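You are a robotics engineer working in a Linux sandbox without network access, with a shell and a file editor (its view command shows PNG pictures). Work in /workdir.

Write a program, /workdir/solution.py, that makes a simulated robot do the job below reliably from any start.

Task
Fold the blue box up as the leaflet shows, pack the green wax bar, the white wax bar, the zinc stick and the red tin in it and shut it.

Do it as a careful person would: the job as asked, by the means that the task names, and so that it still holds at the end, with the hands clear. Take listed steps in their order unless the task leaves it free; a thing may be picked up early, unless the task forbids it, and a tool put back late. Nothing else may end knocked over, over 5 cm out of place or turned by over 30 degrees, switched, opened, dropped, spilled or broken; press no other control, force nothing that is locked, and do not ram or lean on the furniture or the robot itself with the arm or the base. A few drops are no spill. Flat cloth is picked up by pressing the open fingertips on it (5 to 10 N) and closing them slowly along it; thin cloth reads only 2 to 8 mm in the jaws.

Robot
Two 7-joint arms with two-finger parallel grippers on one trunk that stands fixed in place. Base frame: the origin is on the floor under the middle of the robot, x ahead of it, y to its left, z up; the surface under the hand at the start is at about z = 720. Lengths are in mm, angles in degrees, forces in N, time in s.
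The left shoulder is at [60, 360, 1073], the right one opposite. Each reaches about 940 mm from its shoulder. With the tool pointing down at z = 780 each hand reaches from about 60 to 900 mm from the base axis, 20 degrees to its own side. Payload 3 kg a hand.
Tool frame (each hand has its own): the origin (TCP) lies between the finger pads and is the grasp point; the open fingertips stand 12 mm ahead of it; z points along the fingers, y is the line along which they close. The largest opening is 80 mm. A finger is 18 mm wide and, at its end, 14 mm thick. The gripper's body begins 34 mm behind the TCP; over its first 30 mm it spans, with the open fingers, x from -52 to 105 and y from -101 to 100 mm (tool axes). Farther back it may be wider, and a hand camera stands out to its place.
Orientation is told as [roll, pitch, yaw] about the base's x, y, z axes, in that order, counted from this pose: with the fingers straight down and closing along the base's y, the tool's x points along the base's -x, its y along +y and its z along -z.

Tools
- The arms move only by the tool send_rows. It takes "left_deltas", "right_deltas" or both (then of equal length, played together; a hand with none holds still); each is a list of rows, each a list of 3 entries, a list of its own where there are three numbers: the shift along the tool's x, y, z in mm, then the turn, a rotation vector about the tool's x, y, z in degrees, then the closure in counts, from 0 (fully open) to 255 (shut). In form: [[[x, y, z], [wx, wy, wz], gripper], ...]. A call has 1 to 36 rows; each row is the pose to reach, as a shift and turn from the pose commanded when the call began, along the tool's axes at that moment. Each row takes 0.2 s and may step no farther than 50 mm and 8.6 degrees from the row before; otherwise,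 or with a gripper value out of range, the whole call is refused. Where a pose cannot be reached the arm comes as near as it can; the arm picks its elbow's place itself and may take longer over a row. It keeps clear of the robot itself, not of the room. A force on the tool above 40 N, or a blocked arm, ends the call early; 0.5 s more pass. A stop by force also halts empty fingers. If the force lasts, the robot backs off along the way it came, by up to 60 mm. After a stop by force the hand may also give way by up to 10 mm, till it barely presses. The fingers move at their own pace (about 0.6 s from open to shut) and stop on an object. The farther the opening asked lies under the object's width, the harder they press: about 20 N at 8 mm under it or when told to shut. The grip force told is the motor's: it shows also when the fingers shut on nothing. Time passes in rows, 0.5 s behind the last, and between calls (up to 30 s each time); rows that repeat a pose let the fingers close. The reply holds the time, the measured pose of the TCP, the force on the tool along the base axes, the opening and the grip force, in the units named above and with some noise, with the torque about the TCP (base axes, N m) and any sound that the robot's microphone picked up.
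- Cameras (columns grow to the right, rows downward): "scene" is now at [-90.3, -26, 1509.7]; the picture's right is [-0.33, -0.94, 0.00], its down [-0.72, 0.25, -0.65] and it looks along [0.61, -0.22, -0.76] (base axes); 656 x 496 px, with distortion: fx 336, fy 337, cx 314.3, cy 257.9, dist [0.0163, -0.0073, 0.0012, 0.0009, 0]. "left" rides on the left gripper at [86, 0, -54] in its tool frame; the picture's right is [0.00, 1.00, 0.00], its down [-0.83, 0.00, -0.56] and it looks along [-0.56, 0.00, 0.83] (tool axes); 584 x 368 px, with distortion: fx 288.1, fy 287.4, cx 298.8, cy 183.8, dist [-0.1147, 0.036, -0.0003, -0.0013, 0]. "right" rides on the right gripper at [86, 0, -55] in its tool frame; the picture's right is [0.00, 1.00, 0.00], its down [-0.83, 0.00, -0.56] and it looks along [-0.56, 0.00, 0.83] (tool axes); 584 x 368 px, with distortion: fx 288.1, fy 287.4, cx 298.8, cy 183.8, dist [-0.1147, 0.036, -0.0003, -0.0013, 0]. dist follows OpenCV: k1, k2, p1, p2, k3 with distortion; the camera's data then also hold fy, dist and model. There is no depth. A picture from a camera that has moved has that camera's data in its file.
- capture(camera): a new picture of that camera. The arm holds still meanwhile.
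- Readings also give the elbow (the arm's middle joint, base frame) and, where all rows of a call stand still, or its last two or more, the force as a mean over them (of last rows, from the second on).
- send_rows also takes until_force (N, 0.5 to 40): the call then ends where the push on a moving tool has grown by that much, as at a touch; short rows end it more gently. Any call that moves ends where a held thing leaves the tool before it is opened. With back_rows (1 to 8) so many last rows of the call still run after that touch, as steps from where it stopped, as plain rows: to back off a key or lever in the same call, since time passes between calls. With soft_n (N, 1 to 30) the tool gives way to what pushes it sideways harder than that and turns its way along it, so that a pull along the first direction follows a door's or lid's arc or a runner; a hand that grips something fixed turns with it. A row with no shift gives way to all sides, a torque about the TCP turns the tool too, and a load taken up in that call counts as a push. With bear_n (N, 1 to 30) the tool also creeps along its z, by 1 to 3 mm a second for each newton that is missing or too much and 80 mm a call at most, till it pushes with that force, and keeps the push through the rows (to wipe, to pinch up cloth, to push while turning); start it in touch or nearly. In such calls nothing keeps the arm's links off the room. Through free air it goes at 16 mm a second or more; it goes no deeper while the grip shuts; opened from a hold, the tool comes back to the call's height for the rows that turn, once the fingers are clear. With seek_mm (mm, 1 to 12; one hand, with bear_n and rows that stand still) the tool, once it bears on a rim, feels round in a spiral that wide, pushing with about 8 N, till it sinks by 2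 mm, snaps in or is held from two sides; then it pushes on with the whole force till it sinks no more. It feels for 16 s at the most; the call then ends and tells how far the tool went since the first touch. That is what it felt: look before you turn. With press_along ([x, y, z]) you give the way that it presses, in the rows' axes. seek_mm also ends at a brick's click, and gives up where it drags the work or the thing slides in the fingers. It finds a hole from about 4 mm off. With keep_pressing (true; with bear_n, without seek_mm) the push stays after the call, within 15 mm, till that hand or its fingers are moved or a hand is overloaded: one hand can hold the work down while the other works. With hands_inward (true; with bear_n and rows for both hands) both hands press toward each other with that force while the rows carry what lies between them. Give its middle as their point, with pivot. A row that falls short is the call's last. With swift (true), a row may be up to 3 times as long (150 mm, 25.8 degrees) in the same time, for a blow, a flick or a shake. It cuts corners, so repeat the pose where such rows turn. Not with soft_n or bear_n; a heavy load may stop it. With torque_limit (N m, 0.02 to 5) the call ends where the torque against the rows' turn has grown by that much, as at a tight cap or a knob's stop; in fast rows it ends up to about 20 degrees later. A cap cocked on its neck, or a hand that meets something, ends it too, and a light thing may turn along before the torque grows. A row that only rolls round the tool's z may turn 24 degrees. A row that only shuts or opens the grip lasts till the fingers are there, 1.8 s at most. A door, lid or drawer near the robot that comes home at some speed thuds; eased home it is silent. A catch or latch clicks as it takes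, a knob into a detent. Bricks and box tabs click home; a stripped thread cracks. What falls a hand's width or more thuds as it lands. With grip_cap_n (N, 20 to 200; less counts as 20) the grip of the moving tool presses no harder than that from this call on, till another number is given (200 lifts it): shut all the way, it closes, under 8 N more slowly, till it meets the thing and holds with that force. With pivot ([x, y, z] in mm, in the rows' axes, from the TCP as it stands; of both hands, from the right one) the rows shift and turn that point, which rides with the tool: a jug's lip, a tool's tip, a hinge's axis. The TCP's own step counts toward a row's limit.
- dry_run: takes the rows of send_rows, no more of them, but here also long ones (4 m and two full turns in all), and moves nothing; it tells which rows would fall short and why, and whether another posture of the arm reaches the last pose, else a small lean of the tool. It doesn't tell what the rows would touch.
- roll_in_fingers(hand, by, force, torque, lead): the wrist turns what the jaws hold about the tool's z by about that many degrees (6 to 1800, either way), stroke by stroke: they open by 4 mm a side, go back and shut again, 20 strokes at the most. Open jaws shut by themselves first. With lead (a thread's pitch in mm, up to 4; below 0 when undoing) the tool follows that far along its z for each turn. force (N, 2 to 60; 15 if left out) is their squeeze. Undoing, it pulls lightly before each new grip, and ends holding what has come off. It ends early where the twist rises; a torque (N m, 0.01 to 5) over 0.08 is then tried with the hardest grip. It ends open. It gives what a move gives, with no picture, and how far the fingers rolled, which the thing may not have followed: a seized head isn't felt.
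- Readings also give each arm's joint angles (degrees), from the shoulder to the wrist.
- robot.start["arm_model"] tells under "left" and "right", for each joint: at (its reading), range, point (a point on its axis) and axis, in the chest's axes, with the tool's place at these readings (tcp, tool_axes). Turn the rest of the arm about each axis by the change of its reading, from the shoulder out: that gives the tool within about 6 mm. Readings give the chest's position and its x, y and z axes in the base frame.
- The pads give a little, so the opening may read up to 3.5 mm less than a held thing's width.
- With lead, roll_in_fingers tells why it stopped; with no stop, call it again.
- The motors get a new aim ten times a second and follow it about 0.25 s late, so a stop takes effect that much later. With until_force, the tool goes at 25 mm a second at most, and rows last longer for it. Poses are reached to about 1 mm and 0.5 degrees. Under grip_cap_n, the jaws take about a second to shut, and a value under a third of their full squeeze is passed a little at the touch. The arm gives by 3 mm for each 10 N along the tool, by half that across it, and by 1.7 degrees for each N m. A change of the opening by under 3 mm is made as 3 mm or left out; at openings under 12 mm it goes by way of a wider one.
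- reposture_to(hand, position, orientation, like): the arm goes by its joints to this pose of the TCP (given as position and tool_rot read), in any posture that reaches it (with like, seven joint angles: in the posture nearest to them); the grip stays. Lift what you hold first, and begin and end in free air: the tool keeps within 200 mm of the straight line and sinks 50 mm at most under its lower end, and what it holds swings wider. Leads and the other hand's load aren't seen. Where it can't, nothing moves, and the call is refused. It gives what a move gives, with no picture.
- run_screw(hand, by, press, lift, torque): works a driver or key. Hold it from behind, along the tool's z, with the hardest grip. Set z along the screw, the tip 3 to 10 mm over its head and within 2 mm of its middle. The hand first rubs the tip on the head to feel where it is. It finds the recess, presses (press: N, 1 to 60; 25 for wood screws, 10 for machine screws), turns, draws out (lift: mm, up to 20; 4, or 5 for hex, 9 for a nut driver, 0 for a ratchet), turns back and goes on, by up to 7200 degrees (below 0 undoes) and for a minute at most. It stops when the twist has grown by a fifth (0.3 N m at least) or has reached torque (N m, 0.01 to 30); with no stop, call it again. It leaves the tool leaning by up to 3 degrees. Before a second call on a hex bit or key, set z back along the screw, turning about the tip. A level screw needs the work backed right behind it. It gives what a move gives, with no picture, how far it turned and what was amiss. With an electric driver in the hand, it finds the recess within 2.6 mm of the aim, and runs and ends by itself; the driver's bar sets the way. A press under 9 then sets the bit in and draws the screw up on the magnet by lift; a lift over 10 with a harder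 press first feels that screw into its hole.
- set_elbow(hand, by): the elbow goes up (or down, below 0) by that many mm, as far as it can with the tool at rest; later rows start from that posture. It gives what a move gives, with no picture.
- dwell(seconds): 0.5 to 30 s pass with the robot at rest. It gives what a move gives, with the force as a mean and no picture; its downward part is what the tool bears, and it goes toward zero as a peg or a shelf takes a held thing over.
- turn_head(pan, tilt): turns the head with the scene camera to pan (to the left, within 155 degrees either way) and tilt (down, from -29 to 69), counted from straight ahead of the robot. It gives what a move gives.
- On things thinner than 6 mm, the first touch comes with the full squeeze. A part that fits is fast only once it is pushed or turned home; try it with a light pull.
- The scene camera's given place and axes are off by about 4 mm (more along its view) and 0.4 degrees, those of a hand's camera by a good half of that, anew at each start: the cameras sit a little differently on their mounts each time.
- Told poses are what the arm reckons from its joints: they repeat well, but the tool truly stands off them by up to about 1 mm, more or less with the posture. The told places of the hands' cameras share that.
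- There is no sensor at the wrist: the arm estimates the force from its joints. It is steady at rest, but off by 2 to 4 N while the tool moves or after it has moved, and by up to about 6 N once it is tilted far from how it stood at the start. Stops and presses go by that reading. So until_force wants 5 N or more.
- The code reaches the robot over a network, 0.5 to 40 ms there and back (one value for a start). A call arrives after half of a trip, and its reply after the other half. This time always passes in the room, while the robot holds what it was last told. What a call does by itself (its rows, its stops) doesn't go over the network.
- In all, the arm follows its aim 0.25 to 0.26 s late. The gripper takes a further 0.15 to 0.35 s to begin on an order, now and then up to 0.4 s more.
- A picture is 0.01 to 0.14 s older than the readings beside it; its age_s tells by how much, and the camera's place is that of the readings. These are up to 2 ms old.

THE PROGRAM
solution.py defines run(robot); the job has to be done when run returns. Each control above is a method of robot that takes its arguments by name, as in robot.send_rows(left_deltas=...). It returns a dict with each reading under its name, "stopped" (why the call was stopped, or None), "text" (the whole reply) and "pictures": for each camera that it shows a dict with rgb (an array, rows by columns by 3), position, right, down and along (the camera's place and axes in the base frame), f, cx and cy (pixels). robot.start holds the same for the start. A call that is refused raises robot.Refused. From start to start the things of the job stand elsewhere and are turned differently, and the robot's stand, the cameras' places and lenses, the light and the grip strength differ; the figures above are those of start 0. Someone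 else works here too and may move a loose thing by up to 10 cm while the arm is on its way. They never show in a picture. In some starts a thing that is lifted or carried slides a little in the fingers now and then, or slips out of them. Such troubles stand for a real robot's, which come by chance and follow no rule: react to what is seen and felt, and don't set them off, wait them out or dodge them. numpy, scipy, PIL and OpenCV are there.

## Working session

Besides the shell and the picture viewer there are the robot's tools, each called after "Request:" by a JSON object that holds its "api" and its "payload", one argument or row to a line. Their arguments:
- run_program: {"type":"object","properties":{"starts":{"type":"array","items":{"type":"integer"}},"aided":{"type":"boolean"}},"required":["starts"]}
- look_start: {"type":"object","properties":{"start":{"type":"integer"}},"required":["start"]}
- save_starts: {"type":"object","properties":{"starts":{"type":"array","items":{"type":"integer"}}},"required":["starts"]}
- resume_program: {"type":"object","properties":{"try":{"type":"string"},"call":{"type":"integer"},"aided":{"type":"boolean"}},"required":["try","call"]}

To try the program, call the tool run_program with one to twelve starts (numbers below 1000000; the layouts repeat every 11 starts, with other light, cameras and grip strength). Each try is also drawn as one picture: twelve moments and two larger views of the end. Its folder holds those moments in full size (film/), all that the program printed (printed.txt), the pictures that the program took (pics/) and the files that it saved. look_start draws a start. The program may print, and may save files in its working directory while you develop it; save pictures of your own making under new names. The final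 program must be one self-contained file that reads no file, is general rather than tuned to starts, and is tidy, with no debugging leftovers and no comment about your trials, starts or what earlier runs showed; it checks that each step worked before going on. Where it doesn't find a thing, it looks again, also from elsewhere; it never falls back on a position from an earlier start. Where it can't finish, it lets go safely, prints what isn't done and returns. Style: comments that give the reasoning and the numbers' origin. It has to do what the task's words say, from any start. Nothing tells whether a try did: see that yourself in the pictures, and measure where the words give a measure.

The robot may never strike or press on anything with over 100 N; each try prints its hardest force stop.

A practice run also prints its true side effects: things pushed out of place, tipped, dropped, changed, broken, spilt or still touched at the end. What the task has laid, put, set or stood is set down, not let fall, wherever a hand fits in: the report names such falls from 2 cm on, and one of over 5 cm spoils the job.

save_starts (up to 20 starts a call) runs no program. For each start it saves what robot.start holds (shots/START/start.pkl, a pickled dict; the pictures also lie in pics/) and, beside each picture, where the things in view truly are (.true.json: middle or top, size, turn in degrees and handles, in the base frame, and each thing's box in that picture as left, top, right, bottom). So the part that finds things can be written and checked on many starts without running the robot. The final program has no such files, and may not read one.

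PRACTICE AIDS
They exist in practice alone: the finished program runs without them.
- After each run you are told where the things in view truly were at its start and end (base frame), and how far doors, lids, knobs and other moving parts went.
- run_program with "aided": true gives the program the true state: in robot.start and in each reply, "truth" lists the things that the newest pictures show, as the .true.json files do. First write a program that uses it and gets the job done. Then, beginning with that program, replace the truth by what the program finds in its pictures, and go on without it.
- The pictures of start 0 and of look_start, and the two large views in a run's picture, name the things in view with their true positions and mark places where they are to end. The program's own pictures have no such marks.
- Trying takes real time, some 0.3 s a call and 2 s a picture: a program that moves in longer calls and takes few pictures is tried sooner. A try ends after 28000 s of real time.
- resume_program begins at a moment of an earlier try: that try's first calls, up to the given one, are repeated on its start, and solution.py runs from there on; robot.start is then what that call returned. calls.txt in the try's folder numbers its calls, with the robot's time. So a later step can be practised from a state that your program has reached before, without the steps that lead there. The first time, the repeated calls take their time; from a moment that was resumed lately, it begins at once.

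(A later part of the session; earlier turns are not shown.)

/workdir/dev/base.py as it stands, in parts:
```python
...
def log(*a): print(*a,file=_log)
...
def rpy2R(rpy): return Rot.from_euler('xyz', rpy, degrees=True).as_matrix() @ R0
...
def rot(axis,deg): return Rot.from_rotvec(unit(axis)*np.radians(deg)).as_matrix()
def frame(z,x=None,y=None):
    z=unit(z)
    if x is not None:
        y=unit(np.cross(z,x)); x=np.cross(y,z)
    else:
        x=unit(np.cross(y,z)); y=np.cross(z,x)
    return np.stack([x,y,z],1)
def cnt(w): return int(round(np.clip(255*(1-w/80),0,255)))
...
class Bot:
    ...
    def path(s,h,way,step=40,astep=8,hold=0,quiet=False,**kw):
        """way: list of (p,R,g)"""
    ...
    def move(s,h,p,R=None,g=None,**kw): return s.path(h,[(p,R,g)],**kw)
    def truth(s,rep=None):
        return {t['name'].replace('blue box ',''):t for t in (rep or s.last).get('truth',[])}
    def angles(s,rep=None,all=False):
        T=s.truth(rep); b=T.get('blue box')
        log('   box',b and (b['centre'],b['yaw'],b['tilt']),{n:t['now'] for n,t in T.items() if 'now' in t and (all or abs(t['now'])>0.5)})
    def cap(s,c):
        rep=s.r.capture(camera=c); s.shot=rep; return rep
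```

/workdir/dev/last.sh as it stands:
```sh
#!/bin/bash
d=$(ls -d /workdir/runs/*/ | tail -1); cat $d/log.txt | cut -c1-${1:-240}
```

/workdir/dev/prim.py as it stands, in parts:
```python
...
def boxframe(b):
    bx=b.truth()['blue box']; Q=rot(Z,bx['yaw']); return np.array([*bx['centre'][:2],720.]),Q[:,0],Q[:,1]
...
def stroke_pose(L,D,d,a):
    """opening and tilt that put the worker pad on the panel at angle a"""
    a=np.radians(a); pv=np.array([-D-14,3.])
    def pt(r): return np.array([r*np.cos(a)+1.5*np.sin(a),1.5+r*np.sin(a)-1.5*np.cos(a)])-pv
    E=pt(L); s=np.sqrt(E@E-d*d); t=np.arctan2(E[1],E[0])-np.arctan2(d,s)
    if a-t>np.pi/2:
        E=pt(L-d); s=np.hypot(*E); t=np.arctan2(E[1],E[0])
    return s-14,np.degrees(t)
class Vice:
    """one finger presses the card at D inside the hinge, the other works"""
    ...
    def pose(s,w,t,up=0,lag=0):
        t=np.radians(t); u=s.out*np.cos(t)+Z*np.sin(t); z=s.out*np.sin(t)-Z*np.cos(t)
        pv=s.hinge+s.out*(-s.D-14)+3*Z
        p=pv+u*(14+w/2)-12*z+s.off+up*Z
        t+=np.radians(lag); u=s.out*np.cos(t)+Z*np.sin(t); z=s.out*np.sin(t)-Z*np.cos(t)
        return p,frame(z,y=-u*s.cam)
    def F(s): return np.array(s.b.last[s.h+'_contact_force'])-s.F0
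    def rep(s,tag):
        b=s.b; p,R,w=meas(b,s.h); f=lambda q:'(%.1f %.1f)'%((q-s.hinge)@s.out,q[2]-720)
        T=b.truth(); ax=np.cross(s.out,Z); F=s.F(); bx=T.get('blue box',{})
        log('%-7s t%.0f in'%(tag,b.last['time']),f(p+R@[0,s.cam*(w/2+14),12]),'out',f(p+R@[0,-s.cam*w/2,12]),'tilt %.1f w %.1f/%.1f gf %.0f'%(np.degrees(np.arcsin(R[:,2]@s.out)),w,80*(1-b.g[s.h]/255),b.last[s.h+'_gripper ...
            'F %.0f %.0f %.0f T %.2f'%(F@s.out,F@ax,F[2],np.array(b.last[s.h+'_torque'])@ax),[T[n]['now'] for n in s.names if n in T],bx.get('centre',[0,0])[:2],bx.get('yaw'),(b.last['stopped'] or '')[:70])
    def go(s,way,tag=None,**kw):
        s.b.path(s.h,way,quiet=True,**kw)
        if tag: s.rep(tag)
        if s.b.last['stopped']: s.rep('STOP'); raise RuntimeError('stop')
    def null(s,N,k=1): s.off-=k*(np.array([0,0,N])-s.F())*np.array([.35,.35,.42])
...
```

```bash
cd /workdir
cat >> dev/prim.py <<'EOF'
    def seat(s,L,N,high=80):
        """come down outside the edge, nudge it with the pad, then press"""
        w=s.D+L; s.off=7*s.out; up=(w+28)*np.sin(np.radians(3))-3-1.5
        s.go([(*s.pose(w,-3,high),cnt(w)),(*s.pose(w,-3,up+5),cnt(w))],hold=3); s.F0=np.array(s.b.last[s.h+'_contact_force'])
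        way=[s.pose(w,-3,up)]; s.hinge=s.hinge-2*s.out; s.off=0*Z
        way+=[s.pose(w,-3,up),s.pose(w,-1.6,-1.5)]
        s.off=-5*Z; way+=[s.pose(w,-.8)]
        s.go(way,step=2.5,astep=.7,hold=2)
        for i in range(3):
            s.null(N); s.go([s.pose(w,-.8)],step=3,hold=2)
            if abs(s.F()[2]-N)<2 and np.linalg.norm(s.F()[:2])<3: break
        s.rep('pressed')
    def stroke(s,L,d,a0,a1,da,lead,tag):
        way=[]; g=80*(1-s.b.g[s.h]/255)
        for a in np.linspace(a0,a1,int((a1-a0)/da)+2)[1:]:
            w,t=stroke_pose(L,s.D,d,a)
            wl=stroke_pose(L,s.D,d,min(a+3*da,a1))[0]-np.interp(a,[0,50,80],[lead,lead,0])
            if wl<g-3.2 or (a==a1 and wl<g): g=min(wl,g-3.2)
            way.append((*s.pose(w,t,lag=np.interp(a,[0,15,60,120],[1,2.3,2,0])),cnt(g)))
        s.go(way,tag,hold=3,grip_cap_n=20)
        return w,t
def crease(b,name,hinge,out,L,D,cam,final,N=22,h='right'):
    v=Vice(b,[name],hinge,out,D,cam,h); log(name,'D',D)
    w=w0=D+L; t=0
    try:
        v.seat(L,N)
        v.go([(*v.pose(w0-1,-.8),cnt(w0-9))],'closed',hold=5,grip_cap_n=20)
        w,t=v.stroke(L,0,0,27,2,3,'s1')
        if b.last[h+'_gripper_force']<3: raise RuntimeError
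        for a0,a1,d in ((6,60,3.3),(27,final,12)):
            wc,t0=stroke_pose(L,D,d,a0); t0=max(t0,-.8); wo=min(80,wc+5)
            v.null(N,.6)
            v.go([(*v.pose(wo,t),cnt(wo))]*3+[v.pose(wo,t0)],'open',step=3,astep=2,hold=2)
            v.null(N,.6)
            v.go([(*v.pose(wc,t0),cnt(wc-7))],'closed',step=2,hold=5,grip_cap_n=20)
            if a1>100:
                w,t=v.stroke(L,d,a0,90,3,5,'s'); v.null(N,.6); a0=90
            w,t=v.stroke(L,d,a0,a1,3 if a1>100 else 2,5,'s')
        way=[]; g=w
        for a in np.arange(a1,75,-6):
            w,t=stroke_pose(L,D,d,a)
            if w>g+3.2: g=w
            way.append((*v.pose(w,t),cnt(g)))
        v.go(way,'back',hold=3)
    except RuntimeError: pass
    v.off[:2]=0; v.off[2]=1
    b.move(h,*v.pose(w,t),step=4,hold=1,quiet=True)
    b.move(h,*v.pose(w,t,5),g=cnt(min(80,w+8)),hold=2,quiet=True)
    b.move(h,b.p[h]+70*Z,quiet=True); log('   rest',b.truth().get(name,{}).get('now'))
EOF
cat dev/base.py dev/prim.py > solution.py; cat >> solution.py <<'EOF'
def run(robot):
    b=Bot(robot)
    b.move('left',[450,200,1050],quiet=True)
    c,ex,ey=boxframe(b)
    b.move('right',c+200*Z+80*ey,frame(-Z,x=-ey),quiet=True); b.cap('scene')
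    c,ex,ey=boxframe(b)
    crease(b,'right side',c+91.5*ex,ex,39,36,1,155)
    c,ex,ey=boxframe(b)
    crease(b,'left side',c-91.5*ex,-ex,39,36,-1,155)
    c,ex,ey=boxframe(b)
    crease(b,'right lid wing',c+87*ex+185*ey,ex,31,31,1,160)
EOF
```

```text
(no output)
```

Request:
{"api": "run_program", "payload": {
  "starts": [6],
  "aided": true
}}

```text
start 6: the program ran to its end; ended at 99 s after 39 calls; force stops 0; side effects: none; picture: runs/018_start6/film.png
truly, at the start (base frame, mm): blue box middle [588.0, -295.0, 721.0], turned -81.0 degrees; green wax bar middle [639.0, -18.0, 732.0], turned -118.0 degrees; blue box inside top [589.0, -295.0, 723.0], turned -81.0 degrees; white wax bar middle [547.0, -70.0, 732.0], turned -98.0 degrees; zinc stick middle [562.0, -560.0, 733.0], turned -168.0 degrees; red tin middle [759.0, -494.0, 731.0], turned -66.0 degrees; blue box right front ear middle [516.0, -419.0, 721.0], turned to 0.0 degrees (shut 90.0, open 0.0); blue box left back ear middle [657.0, -172.0, 721.0], turned to 0.0 degrees (shut 90.0, open 0.0); blue box left side middle [570.0, -185.0, 721.0], turned to 0.0 degrees (shut 90.0, open 0.0); blue box inner wall middle [455.0, -316.0, 721.0], turned to -0.0 degrees (shut 90.0, open 0.0); blue box wall top middle [477.0, -313.0, 721.0], turned to -0.0 degrees (shut 90.0, open 0.0); blue box left lid wing middle [744.0, -167.0, 721.0], turned to 0.0 degrees (shut 90.0, open 0.0); blue box left front ear middle [482.0, -200.0, 721.0], turned to 0.0 degrees (shut 90.0, open 0.0); blue box front wall middle [500.0, -309.0, 721.0], turned to -0.0 degrees (shut 90.0, open 0.0); blue box right side middle [605.0, -405.0, 721.0], turned to 0.0 degrees (shut 90.0, open 0.0);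 blue box back wall middle [675.0, -281.0, 721.0], turned to -0.0 degrees (shut 90.0, open 0.0)
truly, at the end (base frame, mm): blue box middle [587.0, -294.0, 722.0], turned -80.0 degrees; green wax bar middle [639.0, -18.0, 732.0], turned -118.0 degrees; blue box inside top [589.0, -293.0, 723.0], turned -80.0 degrees; white wax bar middle [547.0, -70.0, 732.0], turned -98.0 degrees; zinc stick middle [562.0, -560.0, 733.0], turned -168.0 degrees; red tin middle [759.0, -494.0, 731.0], turned -66.0 degrees; blue box right lid wing middle [776.0, -364.0, 722.0], turned to 1.0 degrees (shut 90.0, open 0.0); blue box lid middle [757.0, -265.0, 721.0], turned to 0.0 degrees (shut 90.0, open 0.0); blue box right back ear middle [692.0, -388.0, 722.0], turned to 0.1 degrees (shut 90.0, open 0.0); blue box lid flap middle [835.0, -251.0, 722.0], turned to 0.1 degrees (shut 90.0, open 0.0); blue box back wall middle [674.0, -279.0, 722.0], turned to -0.1 degrees (shut 90.0, open 0.0); blue box right side middle [606.0, -403.0, 722.0], turned to 0.1 degrees (shut 90.0, open 0.0); blue box left lid wing middle [742.0, -164.0, 722.0], turned to 0.0 degrees (shut 90.0, open 0.0); blue box left back ear middle [657.0, -183.0, 740.0], turned to -4.9 degrees (shut 90.0, open 0.0); blue box left side middle [571.0, -199.0, 741.0], turned to 76.9 degrees (shut 90.0, open 0.0); blue box right front ear middle [517.0, -418.0, 722.0], turned to 0.1 degrees (shut 90.0, open 0.0)
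truly, parts that move: blue box right front ear turns from 90 (shut) to 0 (open) degrees: 0 at the start, 0 to 0.1 on the way, 0.1 at the end; blue box left back ear turns from 90 (shut) to 0 (open) degrees: 0 at the start, -18.3 to 0.4 on the way, -4.9 at the end; blue box left side turns from 90 (shut) to 0 (open) degrees: 0 at the start, 0 to 142.8 on the way, 76.9 at the end; blue box inner wall turns from 90 (shut) to 0 (open) degrees: -0 at the start, -0 to -0 on the way, -0 at the end; blue box wall top turns from 90 (shut) to 0 (open) degrees: -0 at the start, -0 to -0 on the way, -0 at the end; blue box left lid wing turns from 90 (shut) to 0 (open) degrees: 0 at the start, 0 to 0 on the way, 0 at the end; blue box left front ear turns from 90 (shut) to 0 (open) degrees: 0 at the start, -18.3 to 0.3 on the way, -4.9 at the end; blue box front wall turns from 90 (shut) to 0 (open) degrees: -0 at the start, -0 to 0.3 on the way, 0.1 at the end
```

```bash
cd /workdir && dev/last.sh 200
```

```text
right side D 36
pressed t13 in (-50.1 3.3) out (38.9 0.9) tilt -1.6 w 75.1/75.0 gf 1 F 1 0 20 T -0.53 [0.2] [588.0, -293.0] -81.0 
closed  t17 in (-44.8 3.1) out (35.8 0.7) tilt -1.7 w 66.6/65.9 gf 4 F 3 -2 20 T -0.64 [0.6] [588.0, -290.0] -81.0 
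s1      t21 in (-46.2 1.5) out (31.1 16.1) tilt 10.7 w 64.6/65.9 gf 0 F 3 -2 16 T -0.81 [0.1] [588.0, -288.0] -81.0 
   rest 0.1
left side D 36
pressed t32 in (-50.2 3.1) out (38.6 0.7) tilt -1.6 w 74.8/75.0 gf 1 F -0 -2 22 T -0.78 [0.0] [588.0, -290.0] -81.0 
closed  t39 in (-46.6 3.3) out (38.1 0.8) tilt -1.7 w 70.8/65.9 gf 14 F 4 -2 21 T -0.76 [0.0] [588.0, -290.0] -81.0 
s1      t43 in (-46.7 1.6) out (34.9 16.5) tilt 10.3 w 69.0/65.9 gf 9 F 5 -1 18 T -1.24 [23.3] [588.0, -290.0] -81.0 
open    t46 in (-48.6 3.1) out (45.1 0.7) tilt -1.5 w 79.8/80.0 gf 0 F -0 -1 23 T -0.60 [6.3] [588.0, -292.0] -81.0 
closed  t48 in (-46.1 3.2) out (38.1 0.5) tilt -1.8 w 70.3/67.8 gf 6 F 0 -0 23 T -0.75 [7.6] [588.0, -290.0] -81.0 
s       t54 in (-45.6 1.9) out (23.4 31.3) tilt 23.1 w 61.0/57.1 gf 12 F 6 2 23 T -0.59 [53.7] [588.0, -290.0] -81.0 
open    t58 in (-48.6 2.7) out (42.6 3.5) tilt 0.5 w 77.2/76.9 gf 0 F -1 -2 20 T -1.01 [24.0] [589.0, -293.0] -81.0 
closed  t60 in (-46.3 3.0) out (34.9 3.9) tilt 0.6 w 67.2/64.9 gf 6 F -1 -0 21 T -0.97 [24.0] [588.0, -291.0] -81.0 
s       t66 in (-45.1 1.9) out (10.1 28.8) tilt 26.0 w 47.4/46.4 gf 2 F 9 3 25 T -0.37 [82.7] [588.0, -291.0] -81.0 
s       t71 in (-44.6 2.8) out (-18.0 14.6) tilt 23.8 w 15.1/14.4 gf 3 F 6 -3 25 T 0.02 [142.8] [588.0, -292.0] -81.0 
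back    t75 in (-47.1 1.2) out (17.1 24.6) tilt 20.0 w 54.4/55.2 gf 0 F -0 -1 18 T -0.79 [77.0] [589.0, -295.0] -81.0 
   rest 77.0
right lid wing D 31
pressed t88 in (-45.0 3.3) out (29.9 0.9) tilt -1.8 w 61.0/62.1 gf 0 F -1 2 21 T -0.63 [0.2] [589.0, -295.0] -81.0 
closed  t91 in (-40.7 3.2) out (27.7 1.1) tilt -1.8 w 54.4/53.0 gf 4 F 2 4 22 T -0.60 [0.9] [588.0, -294.0] -80.0 
s1      t95 in (-40.8 1.6) out (24.7 12.8) tilt 9.7 w 52.5/53.0 gf 0 F 2 2 20 T -0.85 [1.0] [588.0, -294.0] -80.0 
   rest 1.0
```

```bash
cd /workdir
cat > dev/prim.py <<'EOF'
Z=np.array([0,0,1.])
def boxframe(b):
    bx=b.truth()['blue box']; Q=rot(Z,bx['yaw']); return np.array([*bx['centre'][:2],720.]),Q[:,0],Q[:,1]
def meas(b,h):
    r=b.last; return np.array(r[h+'_position']),rpy2R(r[h+'_tool_rot']),r[h+'_gripper_width']
def stroke_pose(L,D,d,a):
    """opening and tilt that put the worker pad on the panel at angle a"""
    a=np.radians(a); pv=np.array([-D-14,3.-1.5*min(1,a/.3)])
    def pt(r): return np.array([r*np.cos(a)+1.5*np.sin(a),1.5+r*np.sin(a)-1.5*np.cos(a)])-pv
    E=pt(L); s=np.sqrt(E@E-d*d); t=np.arctan2(E[1],E[0])-np.arctan2(d,s)
    if a-t>np.pi/2:
        E=pt(L-d); s=np.hypot(*E); t=np.arctan2(E[1],E[0])
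    return s-14,np.degrees(t)
class Slip(Exception): pass
class Vice:
    """one finger presses the card at D inside the hinge, the other works"""
    def __init__(s,b,names,hinge,out,D,cam,h='right'):
        s.b,s.names,s.hinge,s.out,s.D,s.cam,s.h=b,names,hinge,out,D,cam,h
        s.off=np.zeros(3); s.F0=np.zeros(3); s.h0=hinge
    def pose(s,w,t,up=0,lag=0):
        sink=1.5*np.clip(t/8,0,1)
        t=np.radians(t); u=s.out*np.cos(t)+Z*np.sin(t); z=s.out*np.sin(t)-Z*np.cos(t)
        pv=s.hinge+s.out*(-s.D-14)+(3-sink)*Z
        p=pv+u*(14+w/2)-12*z+s.off+up*Z
        t+=np.radians(lag); u=s.out*np.cos(t)+Z*np.sin(t); z=s.out*np.sin(t)-Z*np.cos(t)
        return p,frame(z,y=-u*s.cam)
    def F(s): return np.array(s.b.last[s.h+'_contact_force'])-s.F0
    def tips(s):
        p,R,w=meas(s.b,s.h); return p+R@[0,s.cam*(w/2+14),12],p+R@[0,-s.cam*w/2,12]
    def rep(s,tag):
        b=s.b; p,R,w=meas(b,s.h); f=lambda q:'(%.1f %.1f)'%((q-s.hinge)@s.out,q[2]-720)
        T=b.truth(); ax=np.cross(s.out,Z); F=s.F(); bx=T.get('blue box',{}); i,o=s.tips()
        log('%-7s t%.0f in'%(tag,b.last['time']),f(i),'out',f(o),'tilt %.1f w %.1f/%.1f gf %.0f'%(np.degrees(np.arcsin(R[:,2]@s.out)),w,80*(1-b.g[s.h]/255),b.last[s.h+'_gripper_force']),
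            'F %.0f %.0f %.0f T %.2f'%(F@s.out,F@ax,F[2],np.array(b.last[s.h+'_torque'])@ax),[T[n]['now'] for n in s.names if n in T],'D%.1f h%.1f'%(s.D,(s.hinge-s.h0)@s.out),bx.get('centre',[0,0])[:2],bx.get('yaw'),(b.last['stopped'] or '')[:70])
    def go(s,way,tag=None,**kw):
        s.b.path(s.h,way,quiet=True,**kw)
        if tag: s.rep(tag)
        if s.b.last['stopped']: s.rep('STOP'); raise Slip('stop')
    def null(s,N,k=1,side=0): s.off-=k*(N*Z+side*s.out-s.F())*np.array([.3,.3,.42])
    def rebase(s,D=None):
        """the hinge lies D beyond the holding finger, wherever that now is"""
        old=s.hinge-s.out*(s.D+14); s.D=s.D if D is None else D
        shift=((s.tips()[0]-old)@s.out)*s.out
        s.hinge=old+shift+s.out*(s.D+14); s.off=s.off-shift
    def seat(s,L,N,high=80):
        """come down outside the edge, nudge it with the pad, then press"""
        w=s.D+L; s.off=7*s.out; up=(w+28)*np.sin(np.radians(3))-3-1.5
        s.go([(*s.pose(w,-3,high),cnt(w)),(*s.pose(w,-3,up+5),cnt(w))],hold=3); s.F0=np.array(s.b.last[s.h+'_contact_force'])
        way=[s.pose(w,-3,up)]; s.hinge=s.hinge-2*s.out; s.off=0*Z
        way+=[s.pose(w,-3,up),s.pose(w,-1.6,-1.5)]
        s.off=-6*Z; way+=[s.pose(w,-.8)]
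        s.go(way,step=2.5,astep=.7,hold=2)
        for i in range(3):
            s.null(N); s.go([s.pose(w,-.6)],step=3,hold=2)
            if abs(s.F()[2]-N)<2 and np.linalg.norm(s.F()[:2])<3: break
        s.rep('pressed')
    def bite(s,L,d,a,under=10):
        wc,t=stroke_pose(L,s.D,d,a); t=max(t,-.6)
        s.go([(*s.pose(wc-1,t),cnt(wc-under))]*2,step=2,hold=0,grip_cap_n=20)
        s.rebase(s.D+meas(s.b,s.h)[2]+1.2-wc); s.rep('closed')
    def stroke(s,L,d,a0,a1,da,lead,tag):
        way=[]; g=80*(1-s.b.g[s.h]/255)
        for a in np.linspace(a0,a1,int((a1-a0)/da)+2)[1:]:
            w,t=stroke_pose(L,s.D,d,a)
            wl=stroke_pose(L,s.D,d,min(a+3*da,a1))[0]-np.interp(a,[0,50,80],[lead,lead,0])
            if wl<g-3.2 or (a==a1 and wl<g-1): g=min(wl,g-3.2)
            way.append((*s.pose(w,t,lag=np.interp(a,[0,15,60,120],[1,2.3,2,0])),cnt(g)))
        s.go(way,tag,hold=3,grip_cap_n=20)
        return w,t
def crease(b,name,hinge,out,L,D,cam,final,N=27,h='right',names=None):
    v=Vice(b,names or [name],hinge,out,D,cam,h); log(name,'D',D)
    w=D+L; t=0; ok=False
    try:
        v.seat(L,N+2); v.rebase()
        v.bite(L,0,0); v.null(N,.6,3)
        w,t=v.stroke(L,0,0,27,2,0,'s1')
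        if b.last[h+'_gripper_force']<2.5: raise Slip
        for a0,a1,d in ((7,50,3.8),(22,final,12)):
            wc,t0=stroke_pose(L,v.D,d,a0); t0=max(t0,-.6); wo=min(80,wc+5)
            v.rebase(); v.null(N,.6)
            v.go([(*v.pose(wo,t),cnt(wo))]*2+[v.pose(wo,t0)],step=3,astep=2,hold=2)
            v.rebase(); v.null(N+2,.6)
            v.bite(L,d,a0); v.null(N,.6,3)
            if a1>100:
                w,t=v.stroke(L,d,a0,90,3,5,'s'); v.rebase(); v.null(N,.6); a0=90
            w,t=v.stroke(L,d,a0,a1,3 if a1>100 else 2,5,'s')
            if a1<100 and b.last[h+'_gripper_force']<2.5: raise Slip
        way=[]; g=w; ok=True
        for a in np.arange(a1,75,-6):
            w,t=stroke_pose(L,v.D,d,a)
            if w>g+3.2: g=w
            way.append((*v.pose(w,t),cnt(g)))
        v.go(way,hold=3)
    except Slip: pass
    v.off[:2]=0; v.off[2]=1
    b.move(h,*v.pose(w,t),step=4,hold=1,quiet=True)
    b.move(h,*v.pose(w,t,5),g=cnt(min(80,w+8)),hold=2,quiet=True)
    b.move(h,b.p[h]+70*Z,quiet=True); log('   rest',[b.truth().get(n,{}).get('now') for n in v.names])
    return ok
EOF
cat dev/base.py dev/prim.py > solution.py; cat >> solution.py <<'EOF'
def run(robot):
    b=Bot(robot)
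    b.move('left',[450,200,1050],quiet=True)
    c,ex,ey=boxframe(b)
    b.move('right',c+200*Z+80*ey,frame(-Z,x=-ey),quiet=True); b.cap('scene')
    for s,n in ((1,'right'),(-1,'left')):
        for k in range(3):
            c,ex,ey=boxframe(b)
            if crease(b,n+' side',c+s*91.5*ex,s*ex,39,39,s,155): break
    for s,n in ((1,'right'),(-1,'left')):
        for k in range(3):
            c,ex,ey=boxframe(b)
            if crease(b,n+' lid wing',c+s*87*ex+185*ey,s*ex,31,34,s,160): break
EOF
```

```text
(no output)
```

Request:
{"api": "run_program", "payload": {
  "starts": [7],
  "aided": true
}}

```text
start 7: the program ran to its end; ended at 281 s after 106 calls; force stops 2, the hardest at 40 N; side effects: none; picture: runs/019_start7/film.png
truly, at the start (base frame, mm): blue box middle [628.0, -283.0, 721.0], turned -91.0 degrees; green wax bar middle [508.0, -56.0, 732.0], turned -62.0 degrees; blue box inside top [629.0, -283.0, 723.0], turned -91.0 degrees; white wax bar middle [599.0, 6.0, 732.0], turned 4.0 degrees; zinc stick middle [561.0, -484.0, 733.0], turned 80.0 degrees; red tin middle [762.0, -463.0, 731.0], turned 30.0 degrees; blue box left side middle [630.0, -172.0, 721.0], turned to 0.0 degrees (shut 90.0, open 0.0); blue box left front ear middle [540.0, -171.0, 721.0], turned to 0.0 degrees (shut 90.0, open 0.0); blue box left back ear middle [718.0, -174.0, 721.0], turned to 0.0 degrees (shut 90.0, open 0.0); blue box right front ear middle [536.0, -393.0, 721.0], turned to 0.0 degrees (shut 90.0, open 0.0); blue box inner wall middle [494.0, -281.0, 721.0], turned to 0.0 degrees (shut 90.0, open 0.0); blue box left lid wing middle [804.0, -185.0, 721.0], turned to 0.0 degrees (shut 90.0, open 0.0); blue box wall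 top middle [516.0, -281.0, 721.0], turned to -0.0 degrees (shut 90.0, open 0.0); blue box front wall middle [539.0, -282.0, 721.0], turned to -0.0 degrees (shut 90.0, open 0.0); blue box right side middle [626.0, -394.0, 721.0], turned to 0.0 degrees (shut 90.0, open 0.0); blue box back wall middle [716.0, -285.0, 721.0], turned to -0.0 degrees (shut 90.0, open 0.0)
truly, at the end (base frame, mm): blue box middle [626.0, -266.0, 722.0], turned -90.0 degrees; green wax bar middle [508.0, -56.0, 732.0], turned -62.0 degrees; blue box inside top [628.0, -266.0, 723.0], turned -90.0 degrees; white wax bar middle [599.0, 6.0, 732.0], turned 4.0 degrees; zinc stick middle [561.0, -484.0, 733.0], turned 80.0 degrees; red tin middle [762.0, -463.0, 731.0], turned 30.0 degrees; blue box left lid wing middle [801.0, -180.0, 736.0], turned to 86.5 degrees (shut 90.0, open 0.0); blue box lid middle [798.0, -268.0, 721.0], turned to 0.0 degrees (shut 90.0, open 0.0); blue box left back ear middle [712.0, -162.0, 739.0], turned to -30.3 degrees (shut 90.0, open 0.0); blue box lid flap middle [877.0, -268.0, 722.0], turned to 0.1 degrees (shut 90.0, open 0.0); blue box back wall middle [715.0, -267.0, 722.0], turned to -0.0 degrees (shut 90.0, open 0.0); blue box right lid wing middle [800.0, -355.0, 736.0], turned to 87.5 degrees (shut 90.0, open 0.0); blue box left side middle [626.0, -173.0, 741.0], turned to 83.6 degrees (shut 90.0, open 0.0); blue box right back ear middle [713.0, -369.0, 738.0], turned to 0.0 degrees (shut 90.0, open 0.0); blue box right side middle [625.0, -368.0, 738.0], turned to 59.1 degrees (shut 90.0, open 0.0); blue box left front ear middle [540.0, -160.0, 739.0], turned to -30.3 degrees (shut 90.0, open 0.0)
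truly, parts that move: blue box left side turns from 90 (shut) to 0 (open) degrees: 0 at the start, 0 to 157.2 on the way, 83.6 at the end; blue box left front ear turns from 90 (shut) to 0 (open) degrees: 0 at the start, -66.8 to 0 on the way, -30.3 at the end; blue box left back ear turns from 90 (shut) to 0 (open) degrees: 0 at the start, -66.8 to 0.2 on the way, -30.3 at the end; blue box right front ear turns from 90 (shut) to 0 (open) degrees: 0 at the start, 0 to 0 on the way, 0 at the end; blue box inner wall turns from 90 (shut) to 0 (open) degrees: 0 at the start, 0 to 0 on the way, -0 at the end; blue box left lid wing turns from 90 (shut) to 0 (open) degrees: 0 at the start, 0 to 161.2 on the way, 86.5 at the end; blue box wall top turns from 90 (shut) to 0 (open) degrees: -0 at the start, -0 to -0 on the way, -0 at the end; blue box front wall turns from 90 (shut) to 0 (open) degrees: -0 at the start, -0 to 0.1 on the way, 0.1 at the end
```

```bash
cd /workdir && dev/last.sh 200
```

```text
right side D 39
pressed t16 in (-54.6 2.8) out (39.4 0.4) tilt -1.5 w 80.0/78.1 gf 0 F -0 2 28 T -0.43 [0.0] D39.0 h-2.0 [628.0, -280.0] -91.0 
closed  t21 in (-49.8 2.6) out (37.8 0.2) tilt -1.6 w 73.6/68.1 gf 16 F 3 2 26 T -0.36 [-0.0] D35.8 h-1.1 [628.0, -280.0] -91.0 
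s1      t25 in (-49.7 0.6) out (34.1 17.2) tilt 11.2 w 71.4/68.1 gf 8 F 11 0 28 T -1.07 [25.6] D35.8 h-1.1 [628.0, -280.0] -91.0 
closed  t30 in (-47.2 3.1) out (37.6 0.4) tilt -1.8 w 70.8/64.6 gf 16 F 3 0 27 T -0.60 [8.6] D33.2 h-2.0 [628.0, -280.0] -91.0 
s       t35 in (-46.1 1.0) out (24.7 26.8) tilt 20.0 w 61.4/58.4 gf 12 F 11 1 33 T -0.35 [54.4] D33.2 h-2.0 [628.0, -279.0] -91.0 
closed  t40 in (-44.5 2.7) out (35.7 2.0) tilt -0.5 w 66.2/59.9 gf 14 F 2 0 26 T -0.96 [25.8] D30.5 h-4.8 [628.0, -278.0] -91.0 
s       t46 in (-42.6 0.3) out (7.0 27.4) tilt 28.6 w 42.6/45.2 gf 0 F 9 1 33 T -0.89 [93.7] D30.5 h-4.8 [628.0, -278.0] -91.0 
s       t48 in (-42.3 2.9) out (-10.8 24.2) tilt 34.0 w 24.0/8.2 gf 0 F 2 -0 4 T -0.13 [115.6] D30.5 h-3.0 [629.0, -275.0] -91.0 stopped in row 9 (right hand): the force on the tool passed its limit 
STOP    t48 in (-42.3 2.9) out (-10.8 24.2) tilt 34.0 w 24.0/8.2 gf 0 F 2 -0 4 T -0.13 [115.6] D30.5 h-3.0 [629.0, -275.0] -91.0 stopped in row 9 (right hand): the force on the tool passed its limit 
   rest [59.5]
right side D 39
pressed t61 in (-53.9 2.7) out (38.4 0.3) tilt -1.5 w 78.4/78.1 gf 0 F 1 2 28 T -0.51 [59.4] D39.0 h-2.0 [629.0, -259.0] -92.0 
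closed  t63 in (-46.0 2.6) out (37.8 0.2) tilt -1.6 w 69.8/68.1 gf 2 F -3 1 26 T -0.79 [59.4] D32.0 h-8.0 [628.0, -261.0] -92.0 
s1      t67 in (-46.2 0.5) out (33.7 17.2) tilt 11.8 w 67.6/68.1 gf 0 F 7 1 28 T -1.08 [60.5] D32.0 h-8.0 [628.0, -261.0] -92.0 
   rest [59.4]
right side D 39
pressed t79 in (-53.2 2.7) out (37.7 0.3) tilt -1.5 w 77.0/78.1 gf 0 F -1 1 28 T -0.48 [59.4] D39.0 h-2.0 [629.0, -259.0] -92.0 
closed  t80 in (-44.4 2.7) out (37.8 0.5) tilt -1.6 w 68.2/68.1 gf 2 F -4 2 29 T -0.69 [59.3] D30.4 h-8.5 [628.0, -261.0] -92.0 
s1      t84 in (-44.5 0.4) out (33.7 17.2) tilt 12.1 w 66.0/68.1 gf 0 F 7 1 32 T -1.12 [61.7] D30.4 h-8.5 [628.0, -261.0] -92.0 
   rest [59.4]
left side D 39
pressed t98 in (-52.0 2.9) out (40.1 0.3) tilt -1.6 w 78.2/78.1 gf 0 F 0 -1 28 T -0.52 [0.1] D39.0 h-2.0 [628.0, -261.0] -92.0 
closed  t103 in (-49.8 2.9) out (37.8 0.3) tilt -1.7 w 73.6/68.1 gf 17 F 1 -1 27 T -0.65 [0.0] D35.8 h-1.5 [628.0, -261.0] -92.0 
s1      t107 in (-49.6 0.7) out (34.2 17.3) tilt 11.2 w 71.4/68.1 gf 9 F 8 2 29 T -1.13 [25.5] D35.8 h-1.5 [628.0, -261.0] -92.0 
STOP    t111 in (-50.6 3.3) out (41.4 0.4) tilt -1.8 w 78.0/64.6 gf 1 F -3 1 2 T -0.06 [7.5] D35.8 h-2.9 [628.0, -261.0] -92.0 stopped in row 3 (right hand): the force on the tool passed its limit 
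   rest [9.7]
left side D 39
pressed t123 in (-53.0 2.8) out (41.0 0.4) tilt -1.5 w 80.0/78.1 gf 0 F 0 -1 29 T -0.81 [9.7] D39.0 h-2.0 [629.0, -263.0] -92.0 
closed  t129 in (-51.2 2.9) out (37.8 0.3) tilt -1.7 w 75.0/68.1 gf 18 F 1 -1 29 T -0.85 [10.0] D37.2 h-1.1 [629.0, -263.0] -92.0 
s1      t133 in (-51.0 0.9) out (32.3 17.7) tilt 11.4 w 71.0/68.1 gf 7 F 4 0 27 T -1.05 [38.2] D37.2 h-1.1 [629.0, -263.0] -92.0 
closed  t137 in (-50.4 2.9) out (37.6 0.3) tilt -1.7 w 74.0/65.9 gf 17 F 1 0 27 T -0.99 [14.9] D36.4 h-2.3 [629.0, -263.0] -92.0 
s       t142 in (-49.2 0.5) out (24.7 26.0) tilt 19.0 w 64.2/62.7 gf 4 F 5 0 30 T -0.94 [57.3] D36.4 h-2.3 [629.0, -264.0] -92.0 
closed  t147 in (-48.5 2.6) out (35.7 2.3) tilt -0.2 w 70.2/63.4 gf 16 F -0 -2 30 T -1.04 [27.3] D34.5 h-4.3 [629.0, -265.0] -91.0 
s       t153 in (-47.0 0.2) out (6.6 27.5) tilt 27.0 w 46.2/48.3 gf 0 F 6 5 26 T -0.62 [93.1] D34.5 h-4.3 [629.0, -265.0] -91.0 
s       t159 in (-48.2 0.1) out (-24.7 12.1) tilt 27.1 w 12.4/11.6 gf 2 F 5 -0 30 T 0.02 [157.2] D34.5 h-2.8 [629.0, -265.0] -91.0 
   rest [83.7]
right lid wing D 34
pressed t179 in (-51.3 2.4) out (28.1 0.2) tilt -1.6 w 65.4/64.9 gf 0 F 1 1 27 T -0.50 [0.1] D34.0 h-2.0 [628.0, -267.0] -90.0 
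closed  t185 in (-46.5 2.5) out (29.8 0.3) tilt -1.7 w 62.4/54.9 gf 17 F 3 -2 26 T -0.65 [0.1] D32.5 h-4.2 [628.0, -267.0] -90.0 
s1      t189 in (-46.4 0.6) out (26.9 13.5) tilt 10.0 w 60.4/54.9 gf 18 F 4 1 28 T -0.96 [25.1] D32.5 h-4.2 [628.0, -267.0] -90.0 
closed  t193 in (-45.9 2.7) out (29.6 0.3) tilt -1.8 w 61.6/53.3 gf 17 F 1 3 30 T -0.63 [10.2] D31.9 h-4.6 [629.0, -266.0] -90.0 
s       t199 in (-44.2 0.9) out (20.3 20.1) tilt 16.6 w 53.4/50.2 gf 11 F 6 2 29 T -0.72 [52.7] D31.9 h-4.6 [629.0, -266.0] -90.0 
closed  t204 in (-41.6 2.5) out (27.8 0.5) tilt -1.7 w 55.4/50.8 gf 15 F 4 -0 28 T -0.69 [25.1] D27.6 h-5.4 [628.0, -266.0] -90.0 
s       t210 in (-41.2 0.2) out (6.4 20.0) tilt 22.6 w 37.6/36.7 gf 0 F 10 -1 29 T -0.76 [89.7] D27.6 h-5.4 [628.0, -266.0] -90.0 
s       t216 in (-41.8 0.5) out (-17.6 8.2) tilt 17.7 w 11.4/9.7 gf 4 F 5 2 28 T -0.23 [161.8] D27.6 h-5.1 [628.0, -266.0] -90.0 
   rest [87.6]
left lid wing D 34
pressed t235 in (-46.0 2.6) out (32.8 0.1) tilt -1.8 w 64.8/64.9 gf 1 F -1 -1 26 T -0.85 [0.4] D34.0 h-2.0 [628.0, -264.0] -90.0 
closed  t241 in (-45.3 2.7) out (29.8 0.3) tilt -1.8 w 61.2/54.9 gf 17 F 1 1 26 T -0.78 [0.5] D31.3 h-0.2 [628.0, -264.0] -90.0 
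s1      t244 in (-45.0 0.6) out (27.1 13.5) tilt 10.1 w 59.2/54.9 gf 11 F 2 -4 29 T -0.86 [25.8] D31.3 h-0.2 [628.0, -264.0] -90.0 
closed  t249 in (-44.9 2.7) out (29.6 0.7) tilt -1.6 w 60.6/52.1 gf 17 F 1 2 26 T -0.72 [11.0] D30.9 h-1.5 [628.0, -265.0] -90.0 
s       t254 in (-44.5 0.7) out (19.4 20.4) tilt 17.2 w 52.8/48.9 gf 13 F 2 -4 34 T -0.55 [55.6] D30.9 h-1.5 [628.0, -265.0] -90.0 
closed  t259 in (-43.8 2.9) out (27.8 1.1) tilt -1.5 w 57.6/49.9 gf 15 F -2 -0 28 T -0.65 [26.4] D29.8 h-3.1 [628.0, -266.0] -90.0 
s       t265 in (-42.5 -0.1) out (7.2 20.0) tilt 22.1 w 39.6/39.5 gf 0 F 8 1 28 T -0.72 [88.1] D29.8 h-3.1 [628.0, -266.0] -90.0 
s       t271 in (-43.6 0.2) out (-18.0 8.0) tilt 16.9 w 12.8/11.6 gf 0 F 3 -1 28 T -0.27 [161.2] D29.8 h-1.8 [628.0, -266.0] -90.0 
   rest [86.5]
```

```bash
cd /workdir
cat > dev/prim.py <<'EOF'
Z=np.array([0,0,1.])
def boxframe(b):
    bx=b.truth()['blue box']; Q=rot(Z,bx['yaw']); return np.array([*bx['centre'][:2],720.]),Q[:,0],Q[:,1]
def meas(b,h):
    r=b.last; return np.array(r[h+'_position']),rpy2R(r[h+'_tool_rot']),r[h+'_gripper_width']
def stroke_pose(L,D,d,a,cap=22):
    """opening and tilt that put the worker pad on the panel at angle a"""
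    a=np.radians(a); pv=np.array([-D-14,3.-1.5*min(1,a/.3)])
    n=np.array([np.sin(a),-np.cos(a)]); O=np.array([0,1.5])+1.5*n-pv
    E=O+L*np.array([np.cos(a),np.sin(a)])
    t=min(np.arctan2(E[1],E[0])-np.arcsin(d/np.hypot(*E)),np.radians(cap))
    if a>np.pi/2: t=min(np.radians(cap),np.arctan2(*(E-d*np.array([np.cos(a),np.sin(a)]))[::-1]))
    u=np.array([np.cos(t),np.sin(t)])
    return (E@u if a-t<np.pi/2 else O@n/(u@n))-14,np.degrees(t)
class Slip(Exception): pass
class Vice:
    """one finger presses the card at D inside the hinge, the other works"""
    def __init__(s,b,names,hinge,out,D,cam,h='right'):
        s.b,s.names,s.hinge,s.out,s.D,s.cam,s.h=b,names,hinge,out,D,cam,h
        s.off=np.zeros(3); s.F0=np.zeros(3); s.h0=hinge; s.verbose=False
    def pose(s,w,t,up=0,lag=0,az=0):
        sink=1.5*np.clip(t/8,0,1); o=rot(Z,az)@s.out
        t=np.radians(t); u=o*np.cos(t)+Z*np.sin(t); z=o*np.sin(t)-Z*np.cos(t)
        pv=s.hinge+s.out*(-s.D-14)+(3-sink)*Z
        p=pv+u*(14+w/2)-12*z+s.off+up*Z
        t+=np.radians(lag); u=o*np.cos(t)+Z*np.sin(t); z=o*np.sin(t)-Z*np.cos(t)
        return p,frame(z,y=-u*s.cam)
    def F(s): return np.array(s.b.last[s.h+'_contact_force'])-s.F0
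    def tips(s):
        p,R,w=meas(s.b,s.h); return p+R@[0,s.cam*(w/2+14),12],p+R@[0,-s.cam*w/2,12]
    def rep(s,tag):
        b=s.b; p,R,w=meas(b,s.h); f=lambda q:'(%.1f %.1f)'%((q-s.hinge)@s.out,q[2]-720)
        T=b.truth(); ax=np.cross(s.out,Z); F=s.F(); bx=T.get('blue box',{}); i,o=s.tips()
        log('%-7s t%.0f in'%(tag,b.last['time']),f(i),'out',f(o),'tilt %.1f w %.1f/%.1f gf %.0f'%(np.degrees(np.arcsin(R[:,2]@s.out)),w,80*(1-b.g[s.h]/255),b.last[s.h+'_gripper_force']),
            'F %.0f %.0f %.0f'%(F@s.out,F@ax,F[2]),[T[n]['now'] for n in s.names if n in T],'D%.1f'%s.D,bx.get('centre',[0,0])[:2],bx.get('yaw'),(b.last['stopped'] or '')[:70])
    def go(s,way,tag=None,**kw):
        s.b.path(s.h,way,quiet=True,**kw)
        if tag: s.rep(tag)
        if s.b.last['stopped']: s.rep('STOP'); raise Slip('stop')
    def null(s,N,k=1,side=0): s.off-=k*(N*Z+side*s.out-s.F())*np.array([.3,.3,.42])
    def rebase(s,D=None):
        """the hinge lies D beyond the holding finger, wherever that now is"""
        old=s.hinge-s.out*(s.D+14); s.D=s.D if D is None else D
        shift=((s.tips()[0]-old)@s.out)*s.out
        s.hinge=old+shift+s.out*(s.D+14); s.off=s.off-shift
    def bear(s,N,w,t):
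        for i in range(3):
            s.null(N); s.go([s.pose(w,t)],step=3,hold=2)
            if abs(s.F()[2]-N)<2.5 and np.linalg.norm(s.F()[:2])<3.5: break
        s.rebase()
    def seat(s,L,N,high=80):
        """come down outside the edge, nudge it with the pad, then press"""
        w=s.D+L; s.off=7*s.out; up=(w+28)*np.sin(np.radians(3))-3-1.5
        s.go([(*s.pose(w,-3,high),cnt(w)),(*s.pose(w,-3,up+5),cnt(w))],hold=3); s.F0=np.array(s.b.last[s.h+'_contact_force'])
        way=[s.pose(w,-3,up)]; s.hinge=s.hinge-2*s.out; s.off=0*Z
        way+=[s.pose(w,-3,up),s.pose(w,-1.6,-1.5)]
        s.off=-6*Z; way+=[s.pose(w,-.8)]
        s.go(way,step=2.5,astep=.7,hold=2); s.bear(N,w,-.6)
    def reseat(s,L,d,a,D,N,w,t):
        """let the panel spring back, step the holder to D and press again"""
        wo=min(80,stroke_pose(L,s.D,d,a)[0]+4); off=s.off.copy()
        way=[(*s.pose(wo,t),cnt(wo))]*2; t0=max(-.6,stroke_pose(L,D,d,a)[1]); way+=[s.pose(wo,t0+2)]
        s.go(way,step=4,astep=2.5,hold=1); s.rebase()
        s.off=0*Z; way=[s.pose(wo,t0,2)]
        x=stroke_pose(L,D,d,a)[0]-D; s.D=min(D,77.5-x); wo=min(80,s.D+x+3)
        way+=[(*s.pose(wo,t0,2),cnt(wo))]*3+[s.pose(wo,t0,-1)]; s.off=-6*Z; way+=[s.pose(wo,t0)]
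        s.go(way,step=3,hold=2); s.bear(N,wo,t0)
    def bite(s,L,d,a,under=10):
        wc,t=stroke_pose(L,s.D,d,a); t=max(t,-.6)
        s.go([(*s.pose(wc-1,t),cnt(wc-under))]*2,step=2,hold=0,grip_cap_n=20)
        s.rebase(s.D+meas(s.b,s.h)[2]+1.2-wc)
        if s.verbose: s.rep('closed')
    def stroke(s,L,d,a0,a1,da,lead,tag):
        way=[]; g=80*(1-s.b.g[s.h]/255)
        for a in np.linspace(a0,a1,int((a1-a0)/da)+2)[1:]:
            w,t=stroke_pose(L,s.D,d,a)
            wl=stroke_pose(L,s.D,d,min(a+3*da,a1))[0]-np.interp(a,[0,50,80],[lead,lead,0])
            if wl<g-3.2 or (a==a1 and wl<g-1): g=min(wl,g-3.2)
            way.append((*s.pose(w,t,lag=np.interp(a,[0,15,60,120],[1,2.3,2,0])),cnt(g)))
        s.go(way,tag,hold=3,grip_cap_n=20)
        return w,t
    def leave(s,w,t,wo):
        b,h=s.b,s.h; s.off=1*Z
        b.path(h,[s.pose(w,t),(*s.pose(w,t,4),cnt(wo))]+[s.pose(w,t,4)]*2,step=4,quiet=True)
        b.move(h,b.p[h]+70*Z,quiet=True); log('   rest',[b.truth().get(n,{}).get('now') for n in s.names])
def crease(b,name,hinge,out,L,D,cam,final,N=26,h='right',names=None):
    v=Vice(b,names or [name],hinge,out,D,cam,h); log(name,'D',D)
    w=D+L; t=0; ok=False
    try:
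        v.seat(L,N+2)
        v.bite(L,0,0); v.null(N,.6,3)
        w,t=v.stroke(L,0,0,27,2,0,'s1')
        if b.last[h+'_gripper_force']<2.5: raise Slip
        for a0,a1,d in ((7,50,3.8),(24,final,12)):
            v.reseat(L,d,a0,D+2,N+2,w,t)
            v.bite(L,d,a0); v.null(N,.6,3)
            if a1>100:
                w,t=v.stroke(L,d,a0,90,3,5,'s'); v.rebase(); v.null(N,.6); a0=90
            w,t=v.stroke(L,d,a0,a1,3 if a1>100 else 2,5,'s')
            if a1<100 and b.last[h+'_gripper_force']<2.5: raise Slip
        way=[]; g=w; ok=True
        for a in np.arange(a1,68,-6):
            w,t=stroke_pose(L,v.D,d,a)
            if w>g+3.2: g=w
            way.append((*v.pose(w,t),cnt(g)))
        v.go(way,hold=3)
    except Slip: pass
    v.leave(w,t,min(80,w+8))
    return ok
def ear(b,sx,sy,cam,final=160,N=16):
    c,ex,ey=boxframe(b); side='right' if sx>0 else 'left'; name=side+(' back' if sy>0 else ' front')+' ear'; log(name)
    A=-sx*ex; B=-sy*ey; O=c+sx*91.5*ex+sy*66.5*ey; P=O+68*A
    out=-A*np.cos(np.radians(24))-B*np.sin(np.radians(24)); sg=np.sign(np.cross(out,B)[2])
    v=Vice(b,[name,side+' side'],P+14*out,out,0,cam); t=7
    v.off=6*out; v.go([(*v.pose(80,t,70),0),v.pose(80,t,6)],hold=2); v.F0=np.array(b.last['right_contact_force'])
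    v.off=0*Z; way=[v.pose(80,t,6),v.pose(80,t,1)]; v.off=-4*Z; v.go(way+[v.pose(80,t)],step=3,hold=2); v.bear(N,80,t); v.rep('pressed')
    def grip(w0,w1,az):
        W=np.linspace(w0,w1,int(abs(w1-w0)/7)+2)
        return [(*v.pose(W[max(i-1,0)],t,az=az),cnt(W[min(i+1,len(W)-1)])) for i in range(len(W)+1)]
    v.go(grip(80,22,0),'in',hold=2,grip_cap_n=20)
    v.go([v.pose(22,t,az=sg*a) for a in np.linspace(0,52,10)[1:]],'round',hold=1)
    v.go(grip(22,37,sg*52),'out',hold=2)
    v.go(grip(37,22,sg*52)+[v.pose(22,t,az=sg*a) for a in np.linspace(52,0,10)[1:]],hold=1)
    v.leave(22,t,22)
def drag(b,target,yaw,N=12):
    c,ex,ey=boxframe(b); h='right'; R=frame(-Z,x=-ey); y0=b.truth()['blue box']['yaw']
    b.path(h,[(c+90*Z,R,0),(c+19*Z,R,0)],hold=1,quiet=True)
    b.move(h,c+(15-N*.4)*Z,step=3,hold=1)
    b.move(h,np.array([*target,720+15-N*.4]),rot(Z,yaw-y0)@R,step=8,astep=2,hold=2); b.angles()
    b.move(h,b.p[h]+10*Z,step=4,quiet=True); b.move(h,b.p[h]+80*Z,quiet=True); b.angles()
EOF
cat dev/base.py dev/prim.py > solution.py; cat >> solution.py <<'EOF'
def run(robot):
    b=Bot(robot)
    b.move('left',[450,200,1050],quiet=True)
    c,ex,ey=boxframe(b)
    b.move('right',c+200*Z+80*ey,frame(-Z,x=-ey),quiet=True); b.cap('scene')
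    drag(b,(565,-255),-100)
    for s,n in ((1,'right'),(-1,'left')):
        c,ex,ey=boxframe(b)
        if not crease(b,n+' side',c+s*91.5*ex,s*ex,39,39,s,138): return
    for sy in (-1,1):
        for sx in (1,-1): ear(b,sx,sy,sx)
    b.angles(); b.move('right',c+220*Z-60*ey,frame(-Z,x=-ey),0,quiet=True); b.cap('right')
EOF
```

```text
(no output)
```

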